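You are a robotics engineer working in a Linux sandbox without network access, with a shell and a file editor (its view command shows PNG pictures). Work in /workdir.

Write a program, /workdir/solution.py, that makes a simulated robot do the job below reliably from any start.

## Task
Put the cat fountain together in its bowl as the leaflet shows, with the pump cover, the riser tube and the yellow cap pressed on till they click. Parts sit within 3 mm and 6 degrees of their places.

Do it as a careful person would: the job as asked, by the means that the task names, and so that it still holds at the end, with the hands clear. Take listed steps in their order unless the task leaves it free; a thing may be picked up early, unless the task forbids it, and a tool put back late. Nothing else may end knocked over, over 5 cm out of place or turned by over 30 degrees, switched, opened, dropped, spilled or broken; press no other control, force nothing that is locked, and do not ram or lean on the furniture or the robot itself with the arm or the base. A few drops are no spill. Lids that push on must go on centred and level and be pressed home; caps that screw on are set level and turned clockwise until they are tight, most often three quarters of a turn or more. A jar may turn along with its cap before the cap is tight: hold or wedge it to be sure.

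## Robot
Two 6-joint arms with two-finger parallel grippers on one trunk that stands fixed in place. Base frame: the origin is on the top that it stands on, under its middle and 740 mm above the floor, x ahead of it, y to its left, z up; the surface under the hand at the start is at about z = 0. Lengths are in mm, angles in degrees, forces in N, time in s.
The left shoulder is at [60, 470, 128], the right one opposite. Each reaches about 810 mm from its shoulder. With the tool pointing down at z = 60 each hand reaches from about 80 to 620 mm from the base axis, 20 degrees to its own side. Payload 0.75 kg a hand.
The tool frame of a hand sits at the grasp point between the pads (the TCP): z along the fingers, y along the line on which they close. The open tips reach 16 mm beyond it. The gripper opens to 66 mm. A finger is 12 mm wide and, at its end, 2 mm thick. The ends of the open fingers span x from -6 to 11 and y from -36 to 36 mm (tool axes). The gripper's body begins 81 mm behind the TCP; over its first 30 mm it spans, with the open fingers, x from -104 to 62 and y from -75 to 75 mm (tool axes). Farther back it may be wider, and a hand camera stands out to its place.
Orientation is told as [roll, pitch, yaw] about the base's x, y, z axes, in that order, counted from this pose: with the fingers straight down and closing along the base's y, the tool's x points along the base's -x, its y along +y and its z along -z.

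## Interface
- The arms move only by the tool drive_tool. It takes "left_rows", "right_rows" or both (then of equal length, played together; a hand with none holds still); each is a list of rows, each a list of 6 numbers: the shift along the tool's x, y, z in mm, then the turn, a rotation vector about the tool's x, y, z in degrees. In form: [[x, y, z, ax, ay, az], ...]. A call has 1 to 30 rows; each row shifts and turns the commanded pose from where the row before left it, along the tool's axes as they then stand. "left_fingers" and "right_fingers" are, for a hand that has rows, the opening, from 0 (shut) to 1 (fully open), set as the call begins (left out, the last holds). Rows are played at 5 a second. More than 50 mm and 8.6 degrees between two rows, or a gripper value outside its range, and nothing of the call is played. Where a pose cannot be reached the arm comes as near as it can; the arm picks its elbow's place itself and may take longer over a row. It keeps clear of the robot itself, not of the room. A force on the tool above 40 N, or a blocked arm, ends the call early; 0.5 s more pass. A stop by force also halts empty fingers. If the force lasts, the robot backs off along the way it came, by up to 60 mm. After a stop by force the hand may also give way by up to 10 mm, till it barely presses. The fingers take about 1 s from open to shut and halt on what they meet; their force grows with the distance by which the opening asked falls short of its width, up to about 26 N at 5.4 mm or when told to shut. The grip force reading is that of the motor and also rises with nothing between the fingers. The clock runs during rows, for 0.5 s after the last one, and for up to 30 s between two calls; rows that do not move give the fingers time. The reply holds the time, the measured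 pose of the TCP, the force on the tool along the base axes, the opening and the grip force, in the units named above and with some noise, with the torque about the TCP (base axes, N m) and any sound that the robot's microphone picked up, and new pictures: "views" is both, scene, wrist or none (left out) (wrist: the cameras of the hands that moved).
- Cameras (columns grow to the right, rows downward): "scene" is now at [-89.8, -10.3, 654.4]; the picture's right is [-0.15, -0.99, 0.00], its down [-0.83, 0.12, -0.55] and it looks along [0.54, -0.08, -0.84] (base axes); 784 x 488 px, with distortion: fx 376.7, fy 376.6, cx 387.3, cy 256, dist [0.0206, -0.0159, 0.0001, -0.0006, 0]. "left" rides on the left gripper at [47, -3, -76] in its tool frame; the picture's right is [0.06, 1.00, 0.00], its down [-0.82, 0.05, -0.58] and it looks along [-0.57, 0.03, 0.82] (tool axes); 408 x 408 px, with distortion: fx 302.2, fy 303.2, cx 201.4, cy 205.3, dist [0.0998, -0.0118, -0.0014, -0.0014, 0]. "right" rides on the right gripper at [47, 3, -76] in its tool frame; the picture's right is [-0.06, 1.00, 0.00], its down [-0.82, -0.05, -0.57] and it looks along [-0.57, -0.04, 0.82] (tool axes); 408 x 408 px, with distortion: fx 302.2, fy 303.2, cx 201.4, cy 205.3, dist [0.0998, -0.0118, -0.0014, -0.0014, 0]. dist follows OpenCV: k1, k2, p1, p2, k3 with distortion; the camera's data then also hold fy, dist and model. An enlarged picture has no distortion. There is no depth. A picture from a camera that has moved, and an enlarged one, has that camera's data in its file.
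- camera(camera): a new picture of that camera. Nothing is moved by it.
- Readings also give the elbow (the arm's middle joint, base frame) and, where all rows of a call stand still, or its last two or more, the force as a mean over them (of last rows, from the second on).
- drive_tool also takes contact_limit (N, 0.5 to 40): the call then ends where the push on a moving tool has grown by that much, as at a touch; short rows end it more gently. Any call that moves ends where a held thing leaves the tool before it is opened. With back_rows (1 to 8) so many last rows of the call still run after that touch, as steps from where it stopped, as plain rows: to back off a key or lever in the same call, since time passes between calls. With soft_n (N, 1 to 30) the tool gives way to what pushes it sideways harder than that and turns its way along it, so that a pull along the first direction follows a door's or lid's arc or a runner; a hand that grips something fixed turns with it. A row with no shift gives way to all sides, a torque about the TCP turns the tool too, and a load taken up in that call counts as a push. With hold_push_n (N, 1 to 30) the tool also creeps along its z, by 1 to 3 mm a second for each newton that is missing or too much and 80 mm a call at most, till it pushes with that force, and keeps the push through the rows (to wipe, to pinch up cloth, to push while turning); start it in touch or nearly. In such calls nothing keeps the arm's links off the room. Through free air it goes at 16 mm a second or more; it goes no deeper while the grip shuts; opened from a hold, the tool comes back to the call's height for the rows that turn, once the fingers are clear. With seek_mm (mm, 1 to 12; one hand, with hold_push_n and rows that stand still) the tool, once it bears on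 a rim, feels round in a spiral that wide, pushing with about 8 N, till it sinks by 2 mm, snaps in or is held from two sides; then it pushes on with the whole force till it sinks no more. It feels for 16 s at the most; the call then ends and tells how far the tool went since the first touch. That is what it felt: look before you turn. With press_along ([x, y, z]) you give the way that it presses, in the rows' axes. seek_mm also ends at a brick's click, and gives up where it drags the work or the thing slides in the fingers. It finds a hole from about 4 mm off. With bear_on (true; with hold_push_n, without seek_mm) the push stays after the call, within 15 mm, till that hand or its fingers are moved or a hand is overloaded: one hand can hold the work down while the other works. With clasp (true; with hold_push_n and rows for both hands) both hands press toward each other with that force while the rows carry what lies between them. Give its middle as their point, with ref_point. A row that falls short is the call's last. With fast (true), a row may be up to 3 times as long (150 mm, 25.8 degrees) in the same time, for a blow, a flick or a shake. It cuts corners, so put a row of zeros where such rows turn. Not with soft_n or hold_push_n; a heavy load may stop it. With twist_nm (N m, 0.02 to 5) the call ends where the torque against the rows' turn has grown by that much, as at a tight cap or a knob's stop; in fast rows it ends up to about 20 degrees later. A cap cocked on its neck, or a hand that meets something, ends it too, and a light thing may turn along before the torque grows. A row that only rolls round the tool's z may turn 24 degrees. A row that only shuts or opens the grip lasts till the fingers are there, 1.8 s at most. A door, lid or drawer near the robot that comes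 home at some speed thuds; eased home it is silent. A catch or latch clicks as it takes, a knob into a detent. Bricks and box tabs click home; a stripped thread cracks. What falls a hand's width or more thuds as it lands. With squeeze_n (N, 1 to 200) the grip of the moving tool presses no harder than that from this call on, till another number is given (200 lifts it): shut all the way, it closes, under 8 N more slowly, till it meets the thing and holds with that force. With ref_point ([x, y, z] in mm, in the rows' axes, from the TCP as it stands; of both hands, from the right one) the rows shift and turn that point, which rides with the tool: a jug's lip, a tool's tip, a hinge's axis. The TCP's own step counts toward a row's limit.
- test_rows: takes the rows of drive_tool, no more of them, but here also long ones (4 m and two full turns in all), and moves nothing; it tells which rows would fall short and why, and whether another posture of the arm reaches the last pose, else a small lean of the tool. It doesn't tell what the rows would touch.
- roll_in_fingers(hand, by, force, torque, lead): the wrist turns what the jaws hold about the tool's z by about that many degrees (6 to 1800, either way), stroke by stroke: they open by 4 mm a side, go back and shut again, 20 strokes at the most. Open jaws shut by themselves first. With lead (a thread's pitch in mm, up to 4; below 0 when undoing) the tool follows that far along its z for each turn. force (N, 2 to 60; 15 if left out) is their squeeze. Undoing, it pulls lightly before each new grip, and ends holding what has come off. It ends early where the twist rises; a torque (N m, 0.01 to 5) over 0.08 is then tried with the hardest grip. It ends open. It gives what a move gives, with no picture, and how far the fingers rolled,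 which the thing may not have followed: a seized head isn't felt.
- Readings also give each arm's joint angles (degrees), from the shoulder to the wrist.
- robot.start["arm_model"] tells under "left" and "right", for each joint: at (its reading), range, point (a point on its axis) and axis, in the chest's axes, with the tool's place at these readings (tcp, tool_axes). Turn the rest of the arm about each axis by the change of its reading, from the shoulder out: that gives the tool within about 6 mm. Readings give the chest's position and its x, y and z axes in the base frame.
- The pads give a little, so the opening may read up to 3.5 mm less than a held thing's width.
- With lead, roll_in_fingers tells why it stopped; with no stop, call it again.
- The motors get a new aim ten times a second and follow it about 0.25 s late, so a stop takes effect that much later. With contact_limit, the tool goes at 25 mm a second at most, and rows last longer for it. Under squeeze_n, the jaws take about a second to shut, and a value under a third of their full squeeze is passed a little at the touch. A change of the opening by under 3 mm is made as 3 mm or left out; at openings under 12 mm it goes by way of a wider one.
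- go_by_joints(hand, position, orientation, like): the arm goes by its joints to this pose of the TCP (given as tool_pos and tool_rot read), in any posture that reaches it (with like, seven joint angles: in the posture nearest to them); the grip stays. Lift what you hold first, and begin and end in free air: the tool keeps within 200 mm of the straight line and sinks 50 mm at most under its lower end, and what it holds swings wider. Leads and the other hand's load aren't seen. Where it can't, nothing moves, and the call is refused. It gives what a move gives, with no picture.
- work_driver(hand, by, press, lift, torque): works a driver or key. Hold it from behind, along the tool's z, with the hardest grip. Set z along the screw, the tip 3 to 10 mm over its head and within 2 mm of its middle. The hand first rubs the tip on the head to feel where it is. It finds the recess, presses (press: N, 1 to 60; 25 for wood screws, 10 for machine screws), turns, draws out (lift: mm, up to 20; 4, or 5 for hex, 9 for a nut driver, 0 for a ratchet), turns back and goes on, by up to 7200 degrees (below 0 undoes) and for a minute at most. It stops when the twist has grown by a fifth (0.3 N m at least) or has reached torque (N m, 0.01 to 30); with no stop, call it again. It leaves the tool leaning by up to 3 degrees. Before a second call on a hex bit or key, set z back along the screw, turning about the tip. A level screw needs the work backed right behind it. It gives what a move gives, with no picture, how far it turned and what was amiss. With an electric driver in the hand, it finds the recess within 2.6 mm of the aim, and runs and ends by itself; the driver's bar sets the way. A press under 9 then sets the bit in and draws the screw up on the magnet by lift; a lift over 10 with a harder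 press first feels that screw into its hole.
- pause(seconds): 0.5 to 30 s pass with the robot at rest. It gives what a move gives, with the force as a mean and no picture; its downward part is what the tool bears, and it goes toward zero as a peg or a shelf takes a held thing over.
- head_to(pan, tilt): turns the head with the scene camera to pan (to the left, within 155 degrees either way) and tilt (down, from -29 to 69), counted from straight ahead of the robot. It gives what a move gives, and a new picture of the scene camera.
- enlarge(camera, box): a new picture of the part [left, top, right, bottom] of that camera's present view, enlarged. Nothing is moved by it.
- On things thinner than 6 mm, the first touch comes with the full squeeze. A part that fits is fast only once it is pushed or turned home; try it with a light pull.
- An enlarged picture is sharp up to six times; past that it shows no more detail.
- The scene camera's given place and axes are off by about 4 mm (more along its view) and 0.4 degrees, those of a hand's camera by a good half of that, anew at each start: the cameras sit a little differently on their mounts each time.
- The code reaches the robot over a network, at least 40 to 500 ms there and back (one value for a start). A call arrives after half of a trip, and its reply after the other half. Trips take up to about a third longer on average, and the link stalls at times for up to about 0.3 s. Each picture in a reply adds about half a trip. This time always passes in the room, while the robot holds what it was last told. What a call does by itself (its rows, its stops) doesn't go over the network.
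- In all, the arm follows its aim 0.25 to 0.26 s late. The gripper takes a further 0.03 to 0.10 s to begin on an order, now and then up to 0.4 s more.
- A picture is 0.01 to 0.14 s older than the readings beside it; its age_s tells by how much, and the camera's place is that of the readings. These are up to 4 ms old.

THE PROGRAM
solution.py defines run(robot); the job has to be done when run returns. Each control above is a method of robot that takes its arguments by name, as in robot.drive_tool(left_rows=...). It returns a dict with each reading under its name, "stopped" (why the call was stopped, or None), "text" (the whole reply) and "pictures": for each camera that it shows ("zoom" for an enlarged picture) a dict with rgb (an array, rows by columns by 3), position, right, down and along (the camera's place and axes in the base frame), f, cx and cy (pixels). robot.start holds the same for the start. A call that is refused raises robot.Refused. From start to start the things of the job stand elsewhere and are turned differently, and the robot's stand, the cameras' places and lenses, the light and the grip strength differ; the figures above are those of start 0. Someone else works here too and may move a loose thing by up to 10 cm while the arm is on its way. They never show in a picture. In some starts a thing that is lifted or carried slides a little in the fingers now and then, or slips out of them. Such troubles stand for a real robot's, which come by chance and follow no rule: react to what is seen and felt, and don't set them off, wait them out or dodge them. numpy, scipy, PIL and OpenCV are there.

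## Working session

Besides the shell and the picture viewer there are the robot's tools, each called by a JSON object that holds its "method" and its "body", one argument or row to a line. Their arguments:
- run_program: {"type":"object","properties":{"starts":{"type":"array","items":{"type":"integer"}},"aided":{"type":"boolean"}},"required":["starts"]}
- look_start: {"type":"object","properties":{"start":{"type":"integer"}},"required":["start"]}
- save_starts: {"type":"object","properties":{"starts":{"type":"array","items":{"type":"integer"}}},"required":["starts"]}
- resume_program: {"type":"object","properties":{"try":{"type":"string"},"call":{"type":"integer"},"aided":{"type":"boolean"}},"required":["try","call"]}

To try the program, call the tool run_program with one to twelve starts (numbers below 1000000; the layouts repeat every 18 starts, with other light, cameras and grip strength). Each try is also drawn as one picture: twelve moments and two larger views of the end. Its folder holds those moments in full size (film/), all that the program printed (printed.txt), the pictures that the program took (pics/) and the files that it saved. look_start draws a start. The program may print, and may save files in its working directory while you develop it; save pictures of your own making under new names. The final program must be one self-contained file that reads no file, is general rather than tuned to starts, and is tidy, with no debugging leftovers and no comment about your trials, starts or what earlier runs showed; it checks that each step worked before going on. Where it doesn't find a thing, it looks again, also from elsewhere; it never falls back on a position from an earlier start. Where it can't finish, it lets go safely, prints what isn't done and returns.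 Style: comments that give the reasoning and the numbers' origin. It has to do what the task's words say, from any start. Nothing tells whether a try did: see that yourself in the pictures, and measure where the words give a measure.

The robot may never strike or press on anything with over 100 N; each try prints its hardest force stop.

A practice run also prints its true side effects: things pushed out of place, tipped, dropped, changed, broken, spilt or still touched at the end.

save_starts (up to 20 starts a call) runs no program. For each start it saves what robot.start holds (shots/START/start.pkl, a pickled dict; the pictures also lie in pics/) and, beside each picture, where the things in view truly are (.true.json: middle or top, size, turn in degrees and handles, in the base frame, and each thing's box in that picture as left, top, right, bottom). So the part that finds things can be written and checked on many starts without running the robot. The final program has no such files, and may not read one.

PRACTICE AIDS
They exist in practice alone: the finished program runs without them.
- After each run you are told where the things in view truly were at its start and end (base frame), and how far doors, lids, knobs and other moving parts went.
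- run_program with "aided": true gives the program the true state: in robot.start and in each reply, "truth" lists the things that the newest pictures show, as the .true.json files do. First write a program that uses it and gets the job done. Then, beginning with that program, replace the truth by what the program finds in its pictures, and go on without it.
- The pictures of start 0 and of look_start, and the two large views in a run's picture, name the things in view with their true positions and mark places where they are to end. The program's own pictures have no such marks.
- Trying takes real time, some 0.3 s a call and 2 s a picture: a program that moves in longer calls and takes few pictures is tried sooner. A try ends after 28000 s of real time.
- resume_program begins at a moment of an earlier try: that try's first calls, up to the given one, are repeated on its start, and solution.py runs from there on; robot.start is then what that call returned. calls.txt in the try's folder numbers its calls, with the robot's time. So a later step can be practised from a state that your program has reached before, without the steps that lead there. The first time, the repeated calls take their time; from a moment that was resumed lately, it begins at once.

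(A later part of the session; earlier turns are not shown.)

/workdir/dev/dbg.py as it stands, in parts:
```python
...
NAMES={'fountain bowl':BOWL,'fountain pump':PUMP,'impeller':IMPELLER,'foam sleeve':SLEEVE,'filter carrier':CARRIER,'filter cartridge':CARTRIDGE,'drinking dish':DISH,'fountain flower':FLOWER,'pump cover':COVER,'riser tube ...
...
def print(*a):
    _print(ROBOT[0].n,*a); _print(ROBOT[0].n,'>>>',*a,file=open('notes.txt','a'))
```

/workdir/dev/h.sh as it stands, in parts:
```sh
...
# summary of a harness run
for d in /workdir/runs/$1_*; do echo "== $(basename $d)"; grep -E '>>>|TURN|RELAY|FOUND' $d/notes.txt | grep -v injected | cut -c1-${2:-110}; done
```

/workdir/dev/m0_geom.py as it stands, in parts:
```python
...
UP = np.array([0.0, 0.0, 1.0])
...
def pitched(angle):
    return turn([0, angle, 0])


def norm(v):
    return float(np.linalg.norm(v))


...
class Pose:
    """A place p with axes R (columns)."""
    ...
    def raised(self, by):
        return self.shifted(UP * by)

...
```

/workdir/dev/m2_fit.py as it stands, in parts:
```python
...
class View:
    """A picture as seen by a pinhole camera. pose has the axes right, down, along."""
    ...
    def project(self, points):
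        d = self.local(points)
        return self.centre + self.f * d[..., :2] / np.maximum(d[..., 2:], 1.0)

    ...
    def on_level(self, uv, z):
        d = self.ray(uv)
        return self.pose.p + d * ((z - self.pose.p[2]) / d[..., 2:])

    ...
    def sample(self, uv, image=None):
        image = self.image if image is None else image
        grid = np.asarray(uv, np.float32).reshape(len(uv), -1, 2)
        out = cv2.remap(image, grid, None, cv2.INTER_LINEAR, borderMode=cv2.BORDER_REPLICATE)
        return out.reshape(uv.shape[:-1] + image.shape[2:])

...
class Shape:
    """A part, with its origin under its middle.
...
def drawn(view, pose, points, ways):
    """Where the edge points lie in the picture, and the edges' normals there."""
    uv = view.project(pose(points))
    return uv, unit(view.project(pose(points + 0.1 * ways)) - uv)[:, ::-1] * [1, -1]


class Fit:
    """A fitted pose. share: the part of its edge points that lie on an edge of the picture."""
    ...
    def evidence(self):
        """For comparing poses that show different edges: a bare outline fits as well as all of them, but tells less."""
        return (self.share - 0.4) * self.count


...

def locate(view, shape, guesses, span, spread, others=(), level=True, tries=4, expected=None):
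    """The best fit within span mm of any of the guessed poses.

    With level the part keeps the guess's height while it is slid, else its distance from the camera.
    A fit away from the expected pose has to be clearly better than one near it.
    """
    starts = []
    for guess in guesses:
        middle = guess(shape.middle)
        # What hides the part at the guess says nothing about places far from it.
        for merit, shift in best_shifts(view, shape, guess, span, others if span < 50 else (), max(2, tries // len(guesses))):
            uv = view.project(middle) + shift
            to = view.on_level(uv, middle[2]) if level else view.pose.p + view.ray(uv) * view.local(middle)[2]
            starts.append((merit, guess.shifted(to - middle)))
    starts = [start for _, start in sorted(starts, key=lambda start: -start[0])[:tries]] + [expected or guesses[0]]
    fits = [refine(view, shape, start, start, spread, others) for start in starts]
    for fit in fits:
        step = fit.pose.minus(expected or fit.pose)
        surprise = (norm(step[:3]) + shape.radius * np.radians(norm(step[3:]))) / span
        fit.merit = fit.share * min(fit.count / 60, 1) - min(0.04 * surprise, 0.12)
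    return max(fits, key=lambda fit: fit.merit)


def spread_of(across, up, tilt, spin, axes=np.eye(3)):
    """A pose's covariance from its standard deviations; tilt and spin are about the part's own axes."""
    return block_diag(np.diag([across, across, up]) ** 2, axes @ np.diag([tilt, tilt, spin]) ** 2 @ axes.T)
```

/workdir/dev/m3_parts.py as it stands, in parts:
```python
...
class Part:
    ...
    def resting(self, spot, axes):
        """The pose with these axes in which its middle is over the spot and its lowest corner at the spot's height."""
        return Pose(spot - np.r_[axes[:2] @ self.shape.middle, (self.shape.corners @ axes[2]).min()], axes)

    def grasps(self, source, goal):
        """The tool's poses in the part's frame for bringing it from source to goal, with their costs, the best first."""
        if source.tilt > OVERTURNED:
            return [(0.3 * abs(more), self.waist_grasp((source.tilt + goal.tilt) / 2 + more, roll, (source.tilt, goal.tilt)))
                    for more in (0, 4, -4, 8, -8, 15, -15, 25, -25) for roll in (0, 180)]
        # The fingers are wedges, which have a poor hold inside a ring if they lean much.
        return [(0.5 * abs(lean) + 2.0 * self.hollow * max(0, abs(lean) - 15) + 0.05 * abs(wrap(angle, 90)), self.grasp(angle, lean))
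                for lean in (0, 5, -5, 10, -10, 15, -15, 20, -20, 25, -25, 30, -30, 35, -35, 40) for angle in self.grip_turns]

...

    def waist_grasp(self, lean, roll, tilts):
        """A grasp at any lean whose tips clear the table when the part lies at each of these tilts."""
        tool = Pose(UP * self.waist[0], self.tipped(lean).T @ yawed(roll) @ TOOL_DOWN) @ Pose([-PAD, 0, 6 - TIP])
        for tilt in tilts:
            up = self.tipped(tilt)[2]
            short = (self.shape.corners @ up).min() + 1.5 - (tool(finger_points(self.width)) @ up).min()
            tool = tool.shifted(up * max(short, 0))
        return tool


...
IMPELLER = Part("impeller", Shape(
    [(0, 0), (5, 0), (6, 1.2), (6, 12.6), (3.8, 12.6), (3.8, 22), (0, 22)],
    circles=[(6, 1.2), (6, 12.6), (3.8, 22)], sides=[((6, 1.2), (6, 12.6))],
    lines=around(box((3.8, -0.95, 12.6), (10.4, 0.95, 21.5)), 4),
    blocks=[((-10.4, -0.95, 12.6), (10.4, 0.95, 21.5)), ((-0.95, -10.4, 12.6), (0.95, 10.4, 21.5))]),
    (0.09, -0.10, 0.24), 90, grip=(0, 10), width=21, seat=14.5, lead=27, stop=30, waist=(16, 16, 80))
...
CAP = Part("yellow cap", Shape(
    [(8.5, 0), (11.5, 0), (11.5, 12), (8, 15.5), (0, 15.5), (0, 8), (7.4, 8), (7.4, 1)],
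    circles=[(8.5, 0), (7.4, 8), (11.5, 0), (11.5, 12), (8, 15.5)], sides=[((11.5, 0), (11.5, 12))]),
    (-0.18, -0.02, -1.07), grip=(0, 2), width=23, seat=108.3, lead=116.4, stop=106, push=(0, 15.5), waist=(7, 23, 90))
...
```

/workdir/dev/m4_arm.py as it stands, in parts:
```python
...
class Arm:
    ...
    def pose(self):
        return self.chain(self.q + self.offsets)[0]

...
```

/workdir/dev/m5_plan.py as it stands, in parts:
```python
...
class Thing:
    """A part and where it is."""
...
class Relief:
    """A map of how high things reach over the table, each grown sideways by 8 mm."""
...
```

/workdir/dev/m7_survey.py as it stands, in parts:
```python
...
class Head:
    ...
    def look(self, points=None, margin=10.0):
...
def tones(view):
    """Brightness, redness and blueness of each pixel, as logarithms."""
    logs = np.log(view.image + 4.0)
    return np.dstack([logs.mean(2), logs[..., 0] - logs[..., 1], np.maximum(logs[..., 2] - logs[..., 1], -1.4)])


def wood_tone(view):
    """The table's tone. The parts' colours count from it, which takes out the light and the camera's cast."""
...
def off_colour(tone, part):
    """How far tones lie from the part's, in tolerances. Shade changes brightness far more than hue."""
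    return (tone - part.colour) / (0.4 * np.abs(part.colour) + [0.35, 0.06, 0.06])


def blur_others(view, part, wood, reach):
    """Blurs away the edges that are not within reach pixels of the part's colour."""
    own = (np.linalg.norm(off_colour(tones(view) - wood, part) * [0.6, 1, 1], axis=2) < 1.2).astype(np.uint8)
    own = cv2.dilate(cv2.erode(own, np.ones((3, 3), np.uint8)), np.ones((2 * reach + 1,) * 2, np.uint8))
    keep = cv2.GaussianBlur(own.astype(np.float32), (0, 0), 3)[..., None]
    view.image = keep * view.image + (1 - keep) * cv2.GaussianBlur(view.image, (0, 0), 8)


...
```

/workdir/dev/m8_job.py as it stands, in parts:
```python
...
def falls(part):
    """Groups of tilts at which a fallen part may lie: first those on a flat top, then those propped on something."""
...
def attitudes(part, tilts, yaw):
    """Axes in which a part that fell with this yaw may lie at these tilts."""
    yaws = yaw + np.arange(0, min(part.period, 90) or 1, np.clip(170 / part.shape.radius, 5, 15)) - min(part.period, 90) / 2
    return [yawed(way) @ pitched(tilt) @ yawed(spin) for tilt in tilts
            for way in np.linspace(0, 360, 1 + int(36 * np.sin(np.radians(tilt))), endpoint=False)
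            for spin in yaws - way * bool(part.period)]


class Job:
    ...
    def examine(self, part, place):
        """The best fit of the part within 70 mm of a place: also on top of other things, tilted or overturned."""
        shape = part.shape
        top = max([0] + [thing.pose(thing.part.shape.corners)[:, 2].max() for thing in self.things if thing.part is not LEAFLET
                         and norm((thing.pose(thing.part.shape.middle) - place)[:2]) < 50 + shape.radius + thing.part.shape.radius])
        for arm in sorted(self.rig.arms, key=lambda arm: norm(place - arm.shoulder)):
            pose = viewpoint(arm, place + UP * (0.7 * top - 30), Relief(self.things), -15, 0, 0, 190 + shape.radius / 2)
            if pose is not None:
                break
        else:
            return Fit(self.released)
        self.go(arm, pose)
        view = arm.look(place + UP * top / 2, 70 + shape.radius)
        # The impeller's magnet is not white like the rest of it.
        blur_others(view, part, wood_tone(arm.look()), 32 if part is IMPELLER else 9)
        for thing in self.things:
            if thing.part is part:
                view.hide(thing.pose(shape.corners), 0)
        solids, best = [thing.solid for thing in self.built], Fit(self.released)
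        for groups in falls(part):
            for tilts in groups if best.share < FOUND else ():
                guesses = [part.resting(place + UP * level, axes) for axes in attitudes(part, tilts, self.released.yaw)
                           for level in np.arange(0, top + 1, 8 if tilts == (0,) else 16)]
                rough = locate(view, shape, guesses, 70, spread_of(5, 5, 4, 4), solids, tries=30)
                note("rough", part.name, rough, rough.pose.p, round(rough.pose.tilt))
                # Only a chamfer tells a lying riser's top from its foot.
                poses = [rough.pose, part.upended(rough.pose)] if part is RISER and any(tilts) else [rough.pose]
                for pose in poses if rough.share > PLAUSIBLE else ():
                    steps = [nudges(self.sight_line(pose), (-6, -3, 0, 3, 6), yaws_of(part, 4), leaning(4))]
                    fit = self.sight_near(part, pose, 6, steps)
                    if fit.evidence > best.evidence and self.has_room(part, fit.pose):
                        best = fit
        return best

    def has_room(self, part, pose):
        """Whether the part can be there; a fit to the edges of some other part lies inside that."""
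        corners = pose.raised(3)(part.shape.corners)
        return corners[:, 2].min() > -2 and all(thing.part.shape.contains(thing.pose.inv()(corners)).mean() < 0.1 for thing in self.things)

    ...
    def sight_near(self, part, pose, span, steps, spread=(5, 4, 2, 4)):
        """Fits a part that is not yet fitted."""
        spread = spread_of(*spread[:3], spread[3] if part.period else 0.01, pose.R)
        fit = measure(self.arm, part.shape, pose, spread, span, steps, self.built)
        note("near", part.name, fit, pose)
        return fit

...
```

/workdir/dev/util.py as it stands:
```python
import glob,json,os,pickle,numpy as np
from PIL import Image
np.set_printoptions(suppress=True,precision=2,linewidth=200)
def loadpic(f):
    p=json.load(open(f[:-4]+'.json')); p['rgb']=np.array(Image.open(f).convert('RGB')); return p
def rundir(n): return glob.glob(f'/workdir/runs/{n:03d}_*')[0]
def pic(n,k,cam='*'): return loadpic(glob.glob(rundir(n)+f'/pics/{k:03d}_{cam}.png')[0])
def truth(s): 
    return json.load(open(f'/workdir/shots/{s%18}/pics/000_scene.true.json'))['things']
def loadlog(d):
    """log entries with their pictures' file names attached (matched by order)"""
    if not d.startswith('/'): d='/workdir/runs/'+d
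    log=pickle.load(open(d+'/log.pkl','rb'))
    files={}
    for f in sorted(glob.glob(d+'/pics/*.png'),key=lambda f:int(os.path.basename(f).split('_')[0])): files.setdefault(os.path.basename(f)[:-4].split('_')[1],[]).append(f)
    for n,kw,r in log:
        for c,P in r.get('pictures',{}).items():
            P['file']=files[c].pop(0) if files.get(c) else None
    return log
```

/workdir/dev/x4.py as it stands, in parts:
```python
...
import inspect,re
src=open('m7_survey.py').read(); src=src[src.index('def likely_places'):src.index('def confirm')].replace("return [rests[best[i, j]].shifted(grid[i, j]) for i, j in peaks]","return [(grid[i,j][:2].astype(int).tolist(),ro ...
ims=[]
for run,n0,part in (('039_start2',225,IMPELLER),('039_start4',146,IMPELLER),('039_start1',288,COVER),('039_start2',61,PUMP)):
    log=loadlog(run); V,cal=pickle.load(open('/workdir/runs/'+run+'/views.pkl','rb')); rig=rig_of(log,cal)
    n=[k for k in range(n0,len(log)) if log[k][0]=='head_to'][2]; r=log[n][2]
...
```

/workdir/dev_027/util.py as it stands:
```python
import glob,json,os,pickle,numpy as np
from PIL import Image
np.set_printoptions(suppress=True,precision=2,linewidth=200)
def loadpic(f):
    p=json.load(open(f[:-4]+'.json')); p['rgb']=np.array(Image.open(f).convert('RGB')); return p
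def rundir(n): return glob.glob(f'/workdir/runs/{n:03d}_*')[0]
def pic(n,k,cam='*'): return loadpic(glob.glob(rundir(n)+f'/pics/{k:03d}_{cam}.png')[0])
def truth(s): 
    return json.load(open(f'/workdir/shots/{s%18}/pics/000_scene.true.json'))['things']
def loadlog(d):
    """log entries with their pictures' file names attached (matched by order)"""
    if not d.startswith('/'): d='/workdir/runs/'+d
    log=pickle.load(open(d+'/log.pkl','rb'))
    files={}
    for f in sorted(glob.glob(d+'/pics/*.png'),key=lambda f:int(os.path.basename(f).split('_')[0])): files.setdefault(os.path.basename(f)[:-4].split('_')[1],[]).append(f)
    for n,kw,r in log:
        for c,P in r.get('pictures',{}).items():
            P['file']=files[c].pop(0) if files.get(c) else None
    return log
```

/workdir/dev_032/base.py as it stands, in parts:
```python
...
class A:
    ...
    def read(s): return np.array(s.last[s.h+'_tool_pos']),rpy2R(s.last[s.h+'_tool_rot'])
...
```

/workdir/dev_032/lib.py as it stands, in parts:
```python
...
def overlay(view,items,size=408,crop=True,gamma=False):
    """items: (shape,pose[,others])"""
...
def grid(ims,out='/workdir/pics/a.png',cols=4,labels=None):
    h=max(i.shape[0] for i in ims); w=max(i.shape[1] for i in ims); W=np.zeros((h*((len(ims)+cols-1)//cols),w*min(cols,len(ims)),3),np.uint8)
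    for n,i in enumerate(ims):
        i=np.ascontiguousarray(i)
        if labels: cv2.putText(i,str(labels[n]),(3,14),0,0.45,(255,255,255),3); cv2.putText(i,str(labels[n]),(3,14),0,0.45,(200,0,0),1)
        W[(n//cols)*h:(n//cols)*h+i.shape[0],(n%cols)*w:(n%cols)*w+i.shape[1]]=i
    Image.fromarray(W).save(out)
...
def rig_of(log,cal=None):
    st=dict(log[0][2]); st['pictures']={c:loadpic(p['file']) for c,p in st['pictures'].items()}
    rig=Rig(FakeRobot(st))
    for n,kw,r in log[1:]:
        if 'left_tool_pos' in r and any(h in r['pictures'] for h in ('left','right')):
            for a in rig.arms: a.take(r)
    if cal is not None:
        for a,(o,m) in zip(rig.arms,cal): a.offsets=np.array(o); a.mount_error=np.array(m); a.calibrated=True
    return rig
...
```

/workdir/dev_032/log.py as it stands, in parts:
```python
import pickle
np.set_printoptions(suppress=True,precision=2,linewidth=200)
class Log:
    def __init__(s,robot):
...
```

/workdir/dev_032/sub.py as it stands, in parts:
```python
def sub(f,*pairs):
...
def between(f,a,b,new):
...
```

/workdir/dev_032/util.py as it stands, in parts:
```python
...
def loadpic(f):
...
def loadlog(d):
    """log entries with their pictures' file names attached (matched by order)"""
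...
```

View /workdir/pics/a.png

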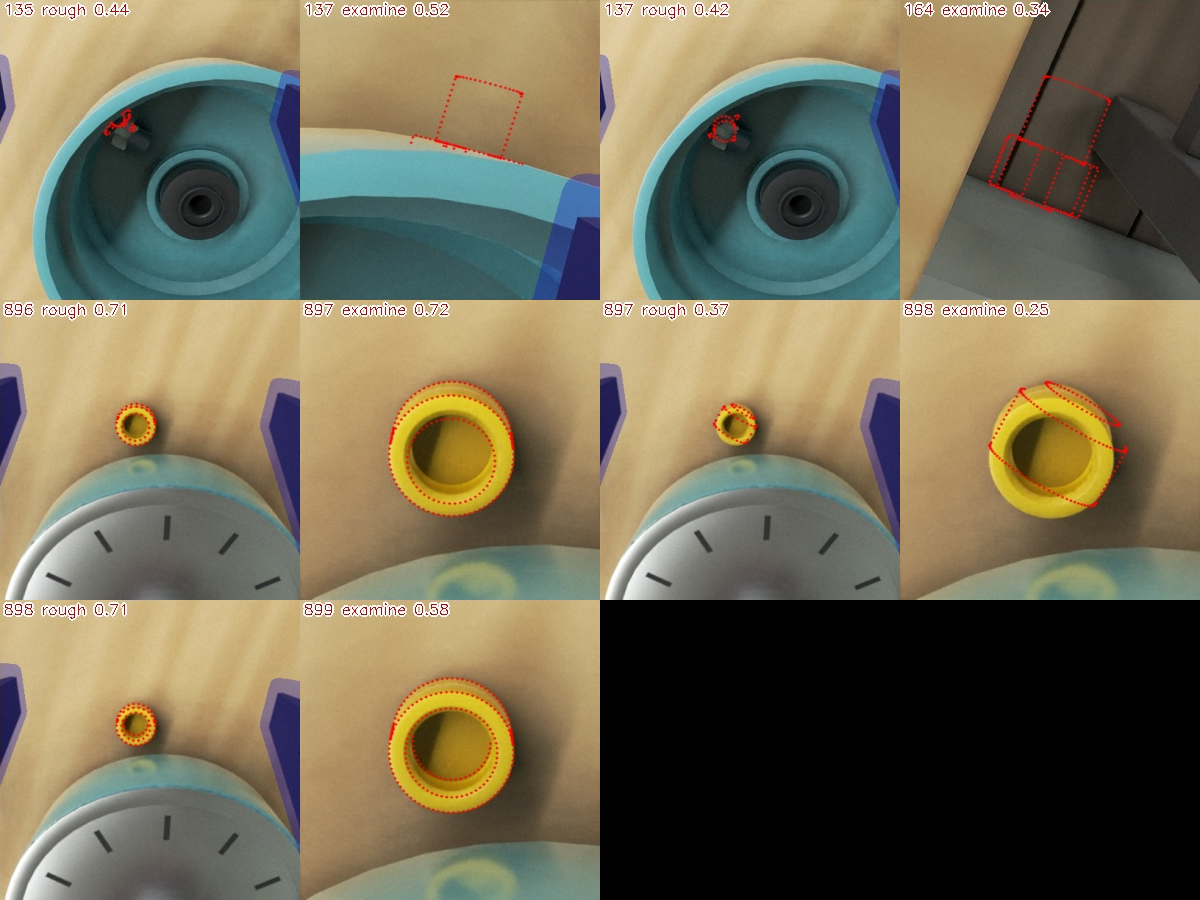

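```bash
cd /workdir/dev; cat > x2.py <<'EOF'
from lib import *
ims=[]; M=0
def getview(run,n,kind=None):
    log=loadlog(run); V,cal=pickle.load(open('/workdir/runs/'+run+'/views.pkl','rb'))
    v=[x for x in V if x[0]==n and (x[1]=='rough')==(kind=='rough')][0]
    while 'zoom' not in log[n][2]['pictures']: n-=1
    view=View(loadpic(log[n][2]['pictures']['zoom']['file'])); view.pose=Pose(v[3],v[4]); return view,v,log
outer=Shape([(0,0),(11.5,0),(11.5,12),(8,15.5),(0,15.5)],circles=[(11.5,0),(11.5,12)],sides=[((11.5,0),(11.5,12))])
RS=np.arange(6,10.01,0.1); ZS=np.arange(-1,13,0.25)
N=[int(l.split()[0]) for l in open('/workdir/runs/040_start4/notes.txt') if ' pick yellow' in l][:2]
for n in [899]+N:
    view,v,log=getview('040_start4',n)
    g=Pose([155.5,63.3,15.5],pitched(180))
    f=locate(view,outer,[g.raised(z) for z in (-2,0,2)],5,spread_of(3,1,1,.01),level=False,tries=8); print(round(f.share,2),f.pose.p,round(f.pose.tilt))
    S=np.zeros((len(RS),len(ZS)))
    gx=cv2.Sobel(view.image.mean(2),cv2.CV_32F,1,0)/8; gy=cv2.Sobel(view.image.mean(2),cv2.CV_32F,0,1)/8
    a=np.linspace(0,2*np.pi,90,endpoint=False)
    for i,r in enumerate(RS):
        for j,z in enumerate(ZS):
            uv,nn=drawn(view,f.pose,np.c_[r*np.cos(a),r*np.sin(a),0*a+z],np.c_[-np.sin(a),np.cos(a),0*a])
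            S[i,j]=np.mean(np.sqrt(abs(view.sample(uv,gx)*nn[:,0]+view.sample(uv,gy)*nn[:,1])))
    M=M+S; ims.append(overlay(view,[(outer,f.pose)],300))
S=M; pk=np.argwhere(S==cv2.dilate(S,np.ones((5,5),np.uint8))); pk=pk[np.argsort(-S[tuple(pk.T)])[:7]]
print([(round(RS[i],1),ZS[j],round(S[i,j],1)) for i,j in pk].__repr__().replace('np.float64',''))
view,v,log=getview('040_start1',135,'rough'); wood=wood_tone(View(loadpic(list(log[135][2]['pictures'].values())[0]['file'])))
u=view.project([[277,3,16]])[0].astype(int); print(u); t=tones(view)-wood; print(t[u[1]-6:u[1]+20:5,u[0]-10])
blur_others(view,IMPELLER,wood,32); ims.append(cv2.resize((255*(view.image/255)**.6).astype(np.uint8),(300,300)))
grid(ims)
EOF
python3 x2.py
```

```text
0.89 [155.46  63.26  15.69] 180
0.0 [155.5  63.3  13.5] 180
0.0 [155.5  63.3  13.5] 180
[((7.5), (6.75), (3.9)), ((7.7), (1.25), (3.8)), ((8.2), (3.0), (3.6)), ((8.8), (0.25), (3.5)), ((7.3), (3.5), (3.2)), ((9.7), (8.5), (2.9)), ((7.2), (-0.75), (2.9))]
[183 183]
[[-0.97 -0.19  0.22]
 [-0.93 -0.19  0.2 ]
 [-1.01 -0.19  0.22]
 [-1.41 -0.28  0.2 ]
 [-1.64 -0.55  0.22]
 [-1.78 -0.52  0.23]]
```

View /workdir/pics/a.png

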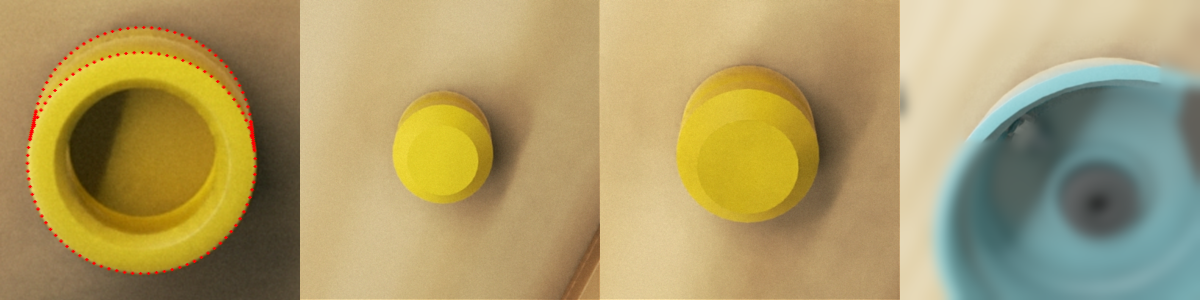

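```bash
cd /workdir/dev; cat > /tmp/p.py <<'EOF'
from sub import *
sub('m3_parts.py',
("""    [(8.5, 0), (11.5, 0), (11.5, 12), (8, 15.5), (0, 15.5), (0, 8), (7.4, 8), (7.4, 1)],
    circles=[(8.5, 0), (7.4, 8), (11.5, 0)""","""    [(8.8, 0), (11.5, 0), (11.5, 12), (8, 15.5), (0, 15.5), (0, 7), (7.6, 7), (7.6, 1.2)],
    circles=[(8.8, 0), (7.6, 1.2), (7.6, 7), (11.5, 0)"""),
("""            return [(0.3 * abs(more), self.waist_grasp((source.tilt + goal.tilt) / 2 + more, roll, (source.tilt, goal.tilt)))
                    for more in (0, 4, -4, 8, -8, 15, -15, 25, -25) for roll in (0, 180)]
""","""            tilts = source.tilt, goal.tilt
            grasps = [(0.3 * abs(more), self.waist_grasp(np.mean(tilts) + more, roll, tilts))
                      for more in (0, 4, -4, 8, -8, 15, -15, 25, -25) for roll in (0, 180)]
            if self is IMPELLER and abs(source.tilt - goal.tilt) < 30:
                # It is as long as it is wide, so beside the bowl's wall the fingers may close any way across it.
                grasps += [(15.0, self.waist_grasp(source.tilt, roll, tilts, 11)) for roll in range(0, 360, 30)]
            return grasps
"""),
("def waist_grasp(self, lean, roll, tilts):","def waist_grasp(self, lean, roll, tilts, height=None):"),
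("tool = Pose(UP * self.waist[0], self.tipped","tool = Pose(UP * (height or self.waist[0]), self.tipped"))
sub('m2_fit.py',("(self.share - 0.4) * self.count","(self.share - 0.3) * self.count"),
("tries=4, expected=None):","tries=4, expected=None, judge=lambda fit: fit.merit):"),
("    return max(fits, key=lambda fit: fit.merit)","    return max(fits, key=judge)"))
between('m7_survey.py','def blur_others(','    keep = cv2','''def blur_others(view, part, wood):
    """Blurs away the edges that are not near the part's hue. Brightness is no guide: in the bowl white looks dark."""
    own = (np.linalg.norm(off_colour(tones(view) - wood, part)[..., 1:], axis=2) < 1.5).astype(np.uint8)
    own = cv2.dilate(cv2.erode(own, np.ones((3, 3), np.uint8)), np.ones((19, 19), np.uint8))
''')
f='m8_job.py'
sub(f,("""        # The impeller's magnet is not white like the rest of it.
        blur_others(view, part, wood_tone(arm.look()), 32 if part is IMPELLER else 9)
""","""        blur_others(view, part, wood_tone(arm.look()))
"""),
("Relief(self.things), -15, 0, 0, 190","Relief(self.things), -24, 0, 0, 190"),
("""        solids, best = [thing.solid for thing in self.built], Fit(self.released)
""","""        solids, best = [thing.solid for thing in self.built], Fit(self.released)

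        def judge(fit):
            return fit.evidence if self.has_room(part, fit.pose) else -np.inf

"""),
("solids, tries=30)","solids, tries=40, judge=judge)"),
("""                    fit = self.sight_near(part, pose, 6, steps)
                    if fit.evidence > best.evidence and self.has_room(part, fit.pose):
                        best = fit
""","""                    best = max(best, self.sight_near(part, pose, 6, steps), key=judge)
"""),
("""        corners = pose.raised(3)(part.shape.corners)
""","""        # A picture may tell the height 5 mm too low.
        corners = pose.raised(5)(part.shape.corners)
"""),("corners[:, 2].min() > -2 and","corners[:, 2].min() > 0 and"))
EOF
PYTHONPATH=. python3 /tmp/p.py; cat > x5.py <<'EOF'
from lib import *
import time
exec(open('dbg.py').read().split('_print=print')[0])
def rough(run,n,part,near):
    log=loadlog(run); V,cal=pickle.load(open('/workdir/runs/'+run+'/views.pkl','rb'))
    v=[x for x in V if x[0]==n and x[1]=='rough'][0]; BY={p.name:p for p in NAMES.values()}
    view=View(loadpic(log[n-1][2]['pictures']['zoom']['file'])); view.pose=Pose(v[3],v[4])
    full=View(loadpic(list(log[n][2]['pictures'].values())[0]['file'])); blur_others(view,part,wood_tone(full))
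    job=Job.__new__(Job); job.loose=[]; job.built=[Thing(BY[a],Pose(p,R)) for a,p,R in v[-1]]
    place=view.on_level(view.size/2,36)*[1,1,0]; ims=[cv2.resize(view.image.astype(np.uint8),(250,250))]
    for tilts in falls(part)[0]:
        t=time.time(); G=[part.resting(place+UP*l,a) for a in attitudes(part,tilts,0) for l in np.arange(0,73,8 if tilts==(0,) else 16)]
        f=locate(view,part.shape,G,70,spread_of(5,5,4,4),[t.solid for t in job.built],tries=40,judge=lambda f:f.evidence if job.has_room(part,f.pose) else -np.inf)
        print(run,n,tilts,len(G),round(f.share,2),f.count,f.pose(part.shape.middle).round(),round(f.pose.tilt),near,round(time.time()-t))
        ims.append(overlay(view,[(part.shape,f.pose)],250,gamma=True))
    return ims
if __name__=='__main__':
    first=lambda run,a:[int(l.split()[0]) for l in open('/workdir/runs/'+run+'/notes.txt') if ' rough ' in l and int(l.split()[0])>a][0]
    grid(rough('040_start1',135,IMPELLER,[277,3,16])+rough('040_start2',first('040_start2',113),IMPELLER,[219,8,16])+rough('040_start4',first('040_start4',145),IMPELLER,[144,-46,16]))
EOF
python3 x5.py
```

```text
040_start1 135 (0,) 60 0.38 132 [323.  -8.  40.] 7 [277, 3, 16] 1
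040_start1 135 (80,) 1080 0.56 117 [275.   2.  17.] 79 [277, 3, 16] 5
040_start1 135 (180,) 30 0.42 108 [317.  -3.  62.] 172 [277, 3, 16] 1
040_start2 136 (0,) 60 0.36 133 [219. -18.  69.] 3 [219, 8, 16] 1
040_start2 136 (80,) 1080 0.54 116 [217.   7.  21.] 93 [219, 8, 16] 5
040_start2 136 (180,) 30 0.43 88 [225.   5.  24.] 179 [219, 8, 16] 1
040_start4 168 (0,) 60 0.37 120 [195. -25.  27.] 3 [144, -46, 16] 1
040_start4 168 (80,) 1080 0.52 114 [145. -46.  14.] 79 [144, -46, 16] 5
040_start4 168 (180,) 30 0.53 81 [198. -30.  34.] 168 [144, -46, 16] 1
```

View /workdir/pics/a.png

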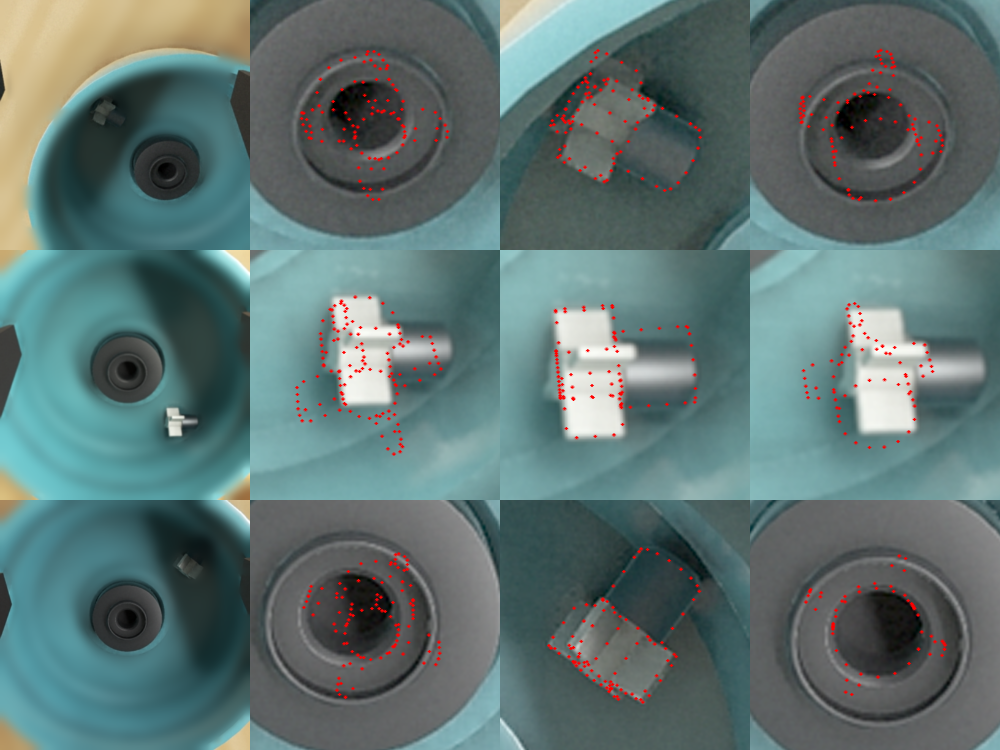

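```bash
cd /workdir/dev; ls; wc -l m[0-9]_*.py log.py dbg.py e20.py e30.py; cat /tmp/cfg.py; cat e30.py; cat e20.py; cat mk.sh; cat h.sh
```

```text
base.py
c1.py
dbg.py
e1.py
e10.py
e11.py
e12.py
e2.py
e20.py
e21.py
e22.py
e23.py
e24.py
e25.py
e3.py
e30.py
e4.py
e5.py
e6.py
e7.py
e8.py
e9.py
f.py
g1.py
g2.py
g3.pkl
g3.py
g3b.pkl
g4.py
g5.py
geo.py
h.sh
k1.pkl
k1.py
k2.py
k3.py
k4.py
k5.py
k6.py
k7.py
k8.py
k9.py
last.py
lib.py
log.py
m0_geom.py
m2_fit.py
m3_old.txt
m3_parts.py
m4_arm.py
m5_plan.py
m6_cal.py
m7_survey.py
m8_job.py
m8_old.txt
mk.sh
n.sh
pickfits.py
r1.py
res.py
rp.py
s1.py
s2.py
s3.py
s4.py
s5.py
sheet.py
slips.py
sub.py
t.py
tplan.py
util.py
vis.py
x1.py
x2.py
x3.py
x4.py
x5.py
   100 m0_geom.py
   286 m2_fit.py
   191 m3_parts.py
   293 m4_arm.py
   194 m5_plan.py
    79 m6_cal.py
   138 m7_survey.py
   674 m8_job.py
    16 log.py
    46 dbg.py
     5 e20.py
    28 e30.py
  2050 total
SEED=2; WHICH=range(11); MODES=['over']; PATIENCE=4
# fault injection: drops each part once
import random,traceback
_follow=Arm.follow; DROPS={}; RND=random.Random()
TN={v:k for k,v in NAMES.items()}
def tell(job,part):
    T=job.rig.robot.camera(camera='scene').get('truth',[])+job.rig.robot.camera(camera=job.arm.hand).get('truth',[])
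    return sorted({(*t['centre'],t['tilt'],t['yaw']) for t in T if t['name']==TN[part]})
def follow(s,path,**kw):
    job=JOB[0]; k=len(job.built)-1
    if job.held and k in DROPS:
        C=[f.name for f in traceback.extract_stack()]; mode=DROPS[k]
        if mode=='lift' and 'pick' in C or mode!='lift' and 'travel' in C and 'insert' in C and norm((s.chain(path[-1])[0].p-s.pose.p)[:2])>50:
            P=np.array([(s.chain(q+s.offsets)[0]@job.held.pose).p[:2] for q in path]); d=np.linalg.norm(P-P[-1],axis=1)
            cut=len(path) if mode=='lift' else int(np.argmin(abs(d-(RND.choice([0,0,RND.uniform(0,90)]) if mode=='over' else RND.uniform(90,max(d[0],100))))))+1
            del DROPS[k]; part=job.held.part
            _follow(s,path[:cut]); at=(s.pose@job.held.pose)(part.shape.middle)
            s.fingers(s.width+(-12 if part.hollow else 12)); s.fingers(OPEN if part.hollow else 0); s.command_known=False
            print('DROP',part.name,mode,at.round(),round(norm((at-job.built[0].pose.p)[:2])),'->',tell(job,part))
            raise Trouble('injected')
    return _follow(s,path,**kw)
Arm.follow=follow
_run=run
def run(robot):
    RND.seed(SEED+int(1000*robot.start['left_tool_pos'][0]))
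    for k in WHICH: DROPS[k]=RND.choice(MODES)
    robot=ROBOT[0]=Log(robot)
    try: _run(robot)
    finally: robot.save(); dump()
_run=run
def run(robot):
    robot=ROBOT[0]=Log(robot)
    try: _run(robot)
    finally: robot.save(); dump()
#!/bin/bash
cd /workdir/dev; cat m[0-9]_*.py log.py dbg.py "$@" > ../solution.py; python3 -m py_compile ../solution.py
#!/bin/bash
# summary of a harness run
for d in /workdir/runs/$1_*; do echo "== $(basename $d)"; grep -E '>>>|TURN|RELAY|FOUND' $d/notes.txt | grep -v injected | cut -c1-${2:-110}; done
```

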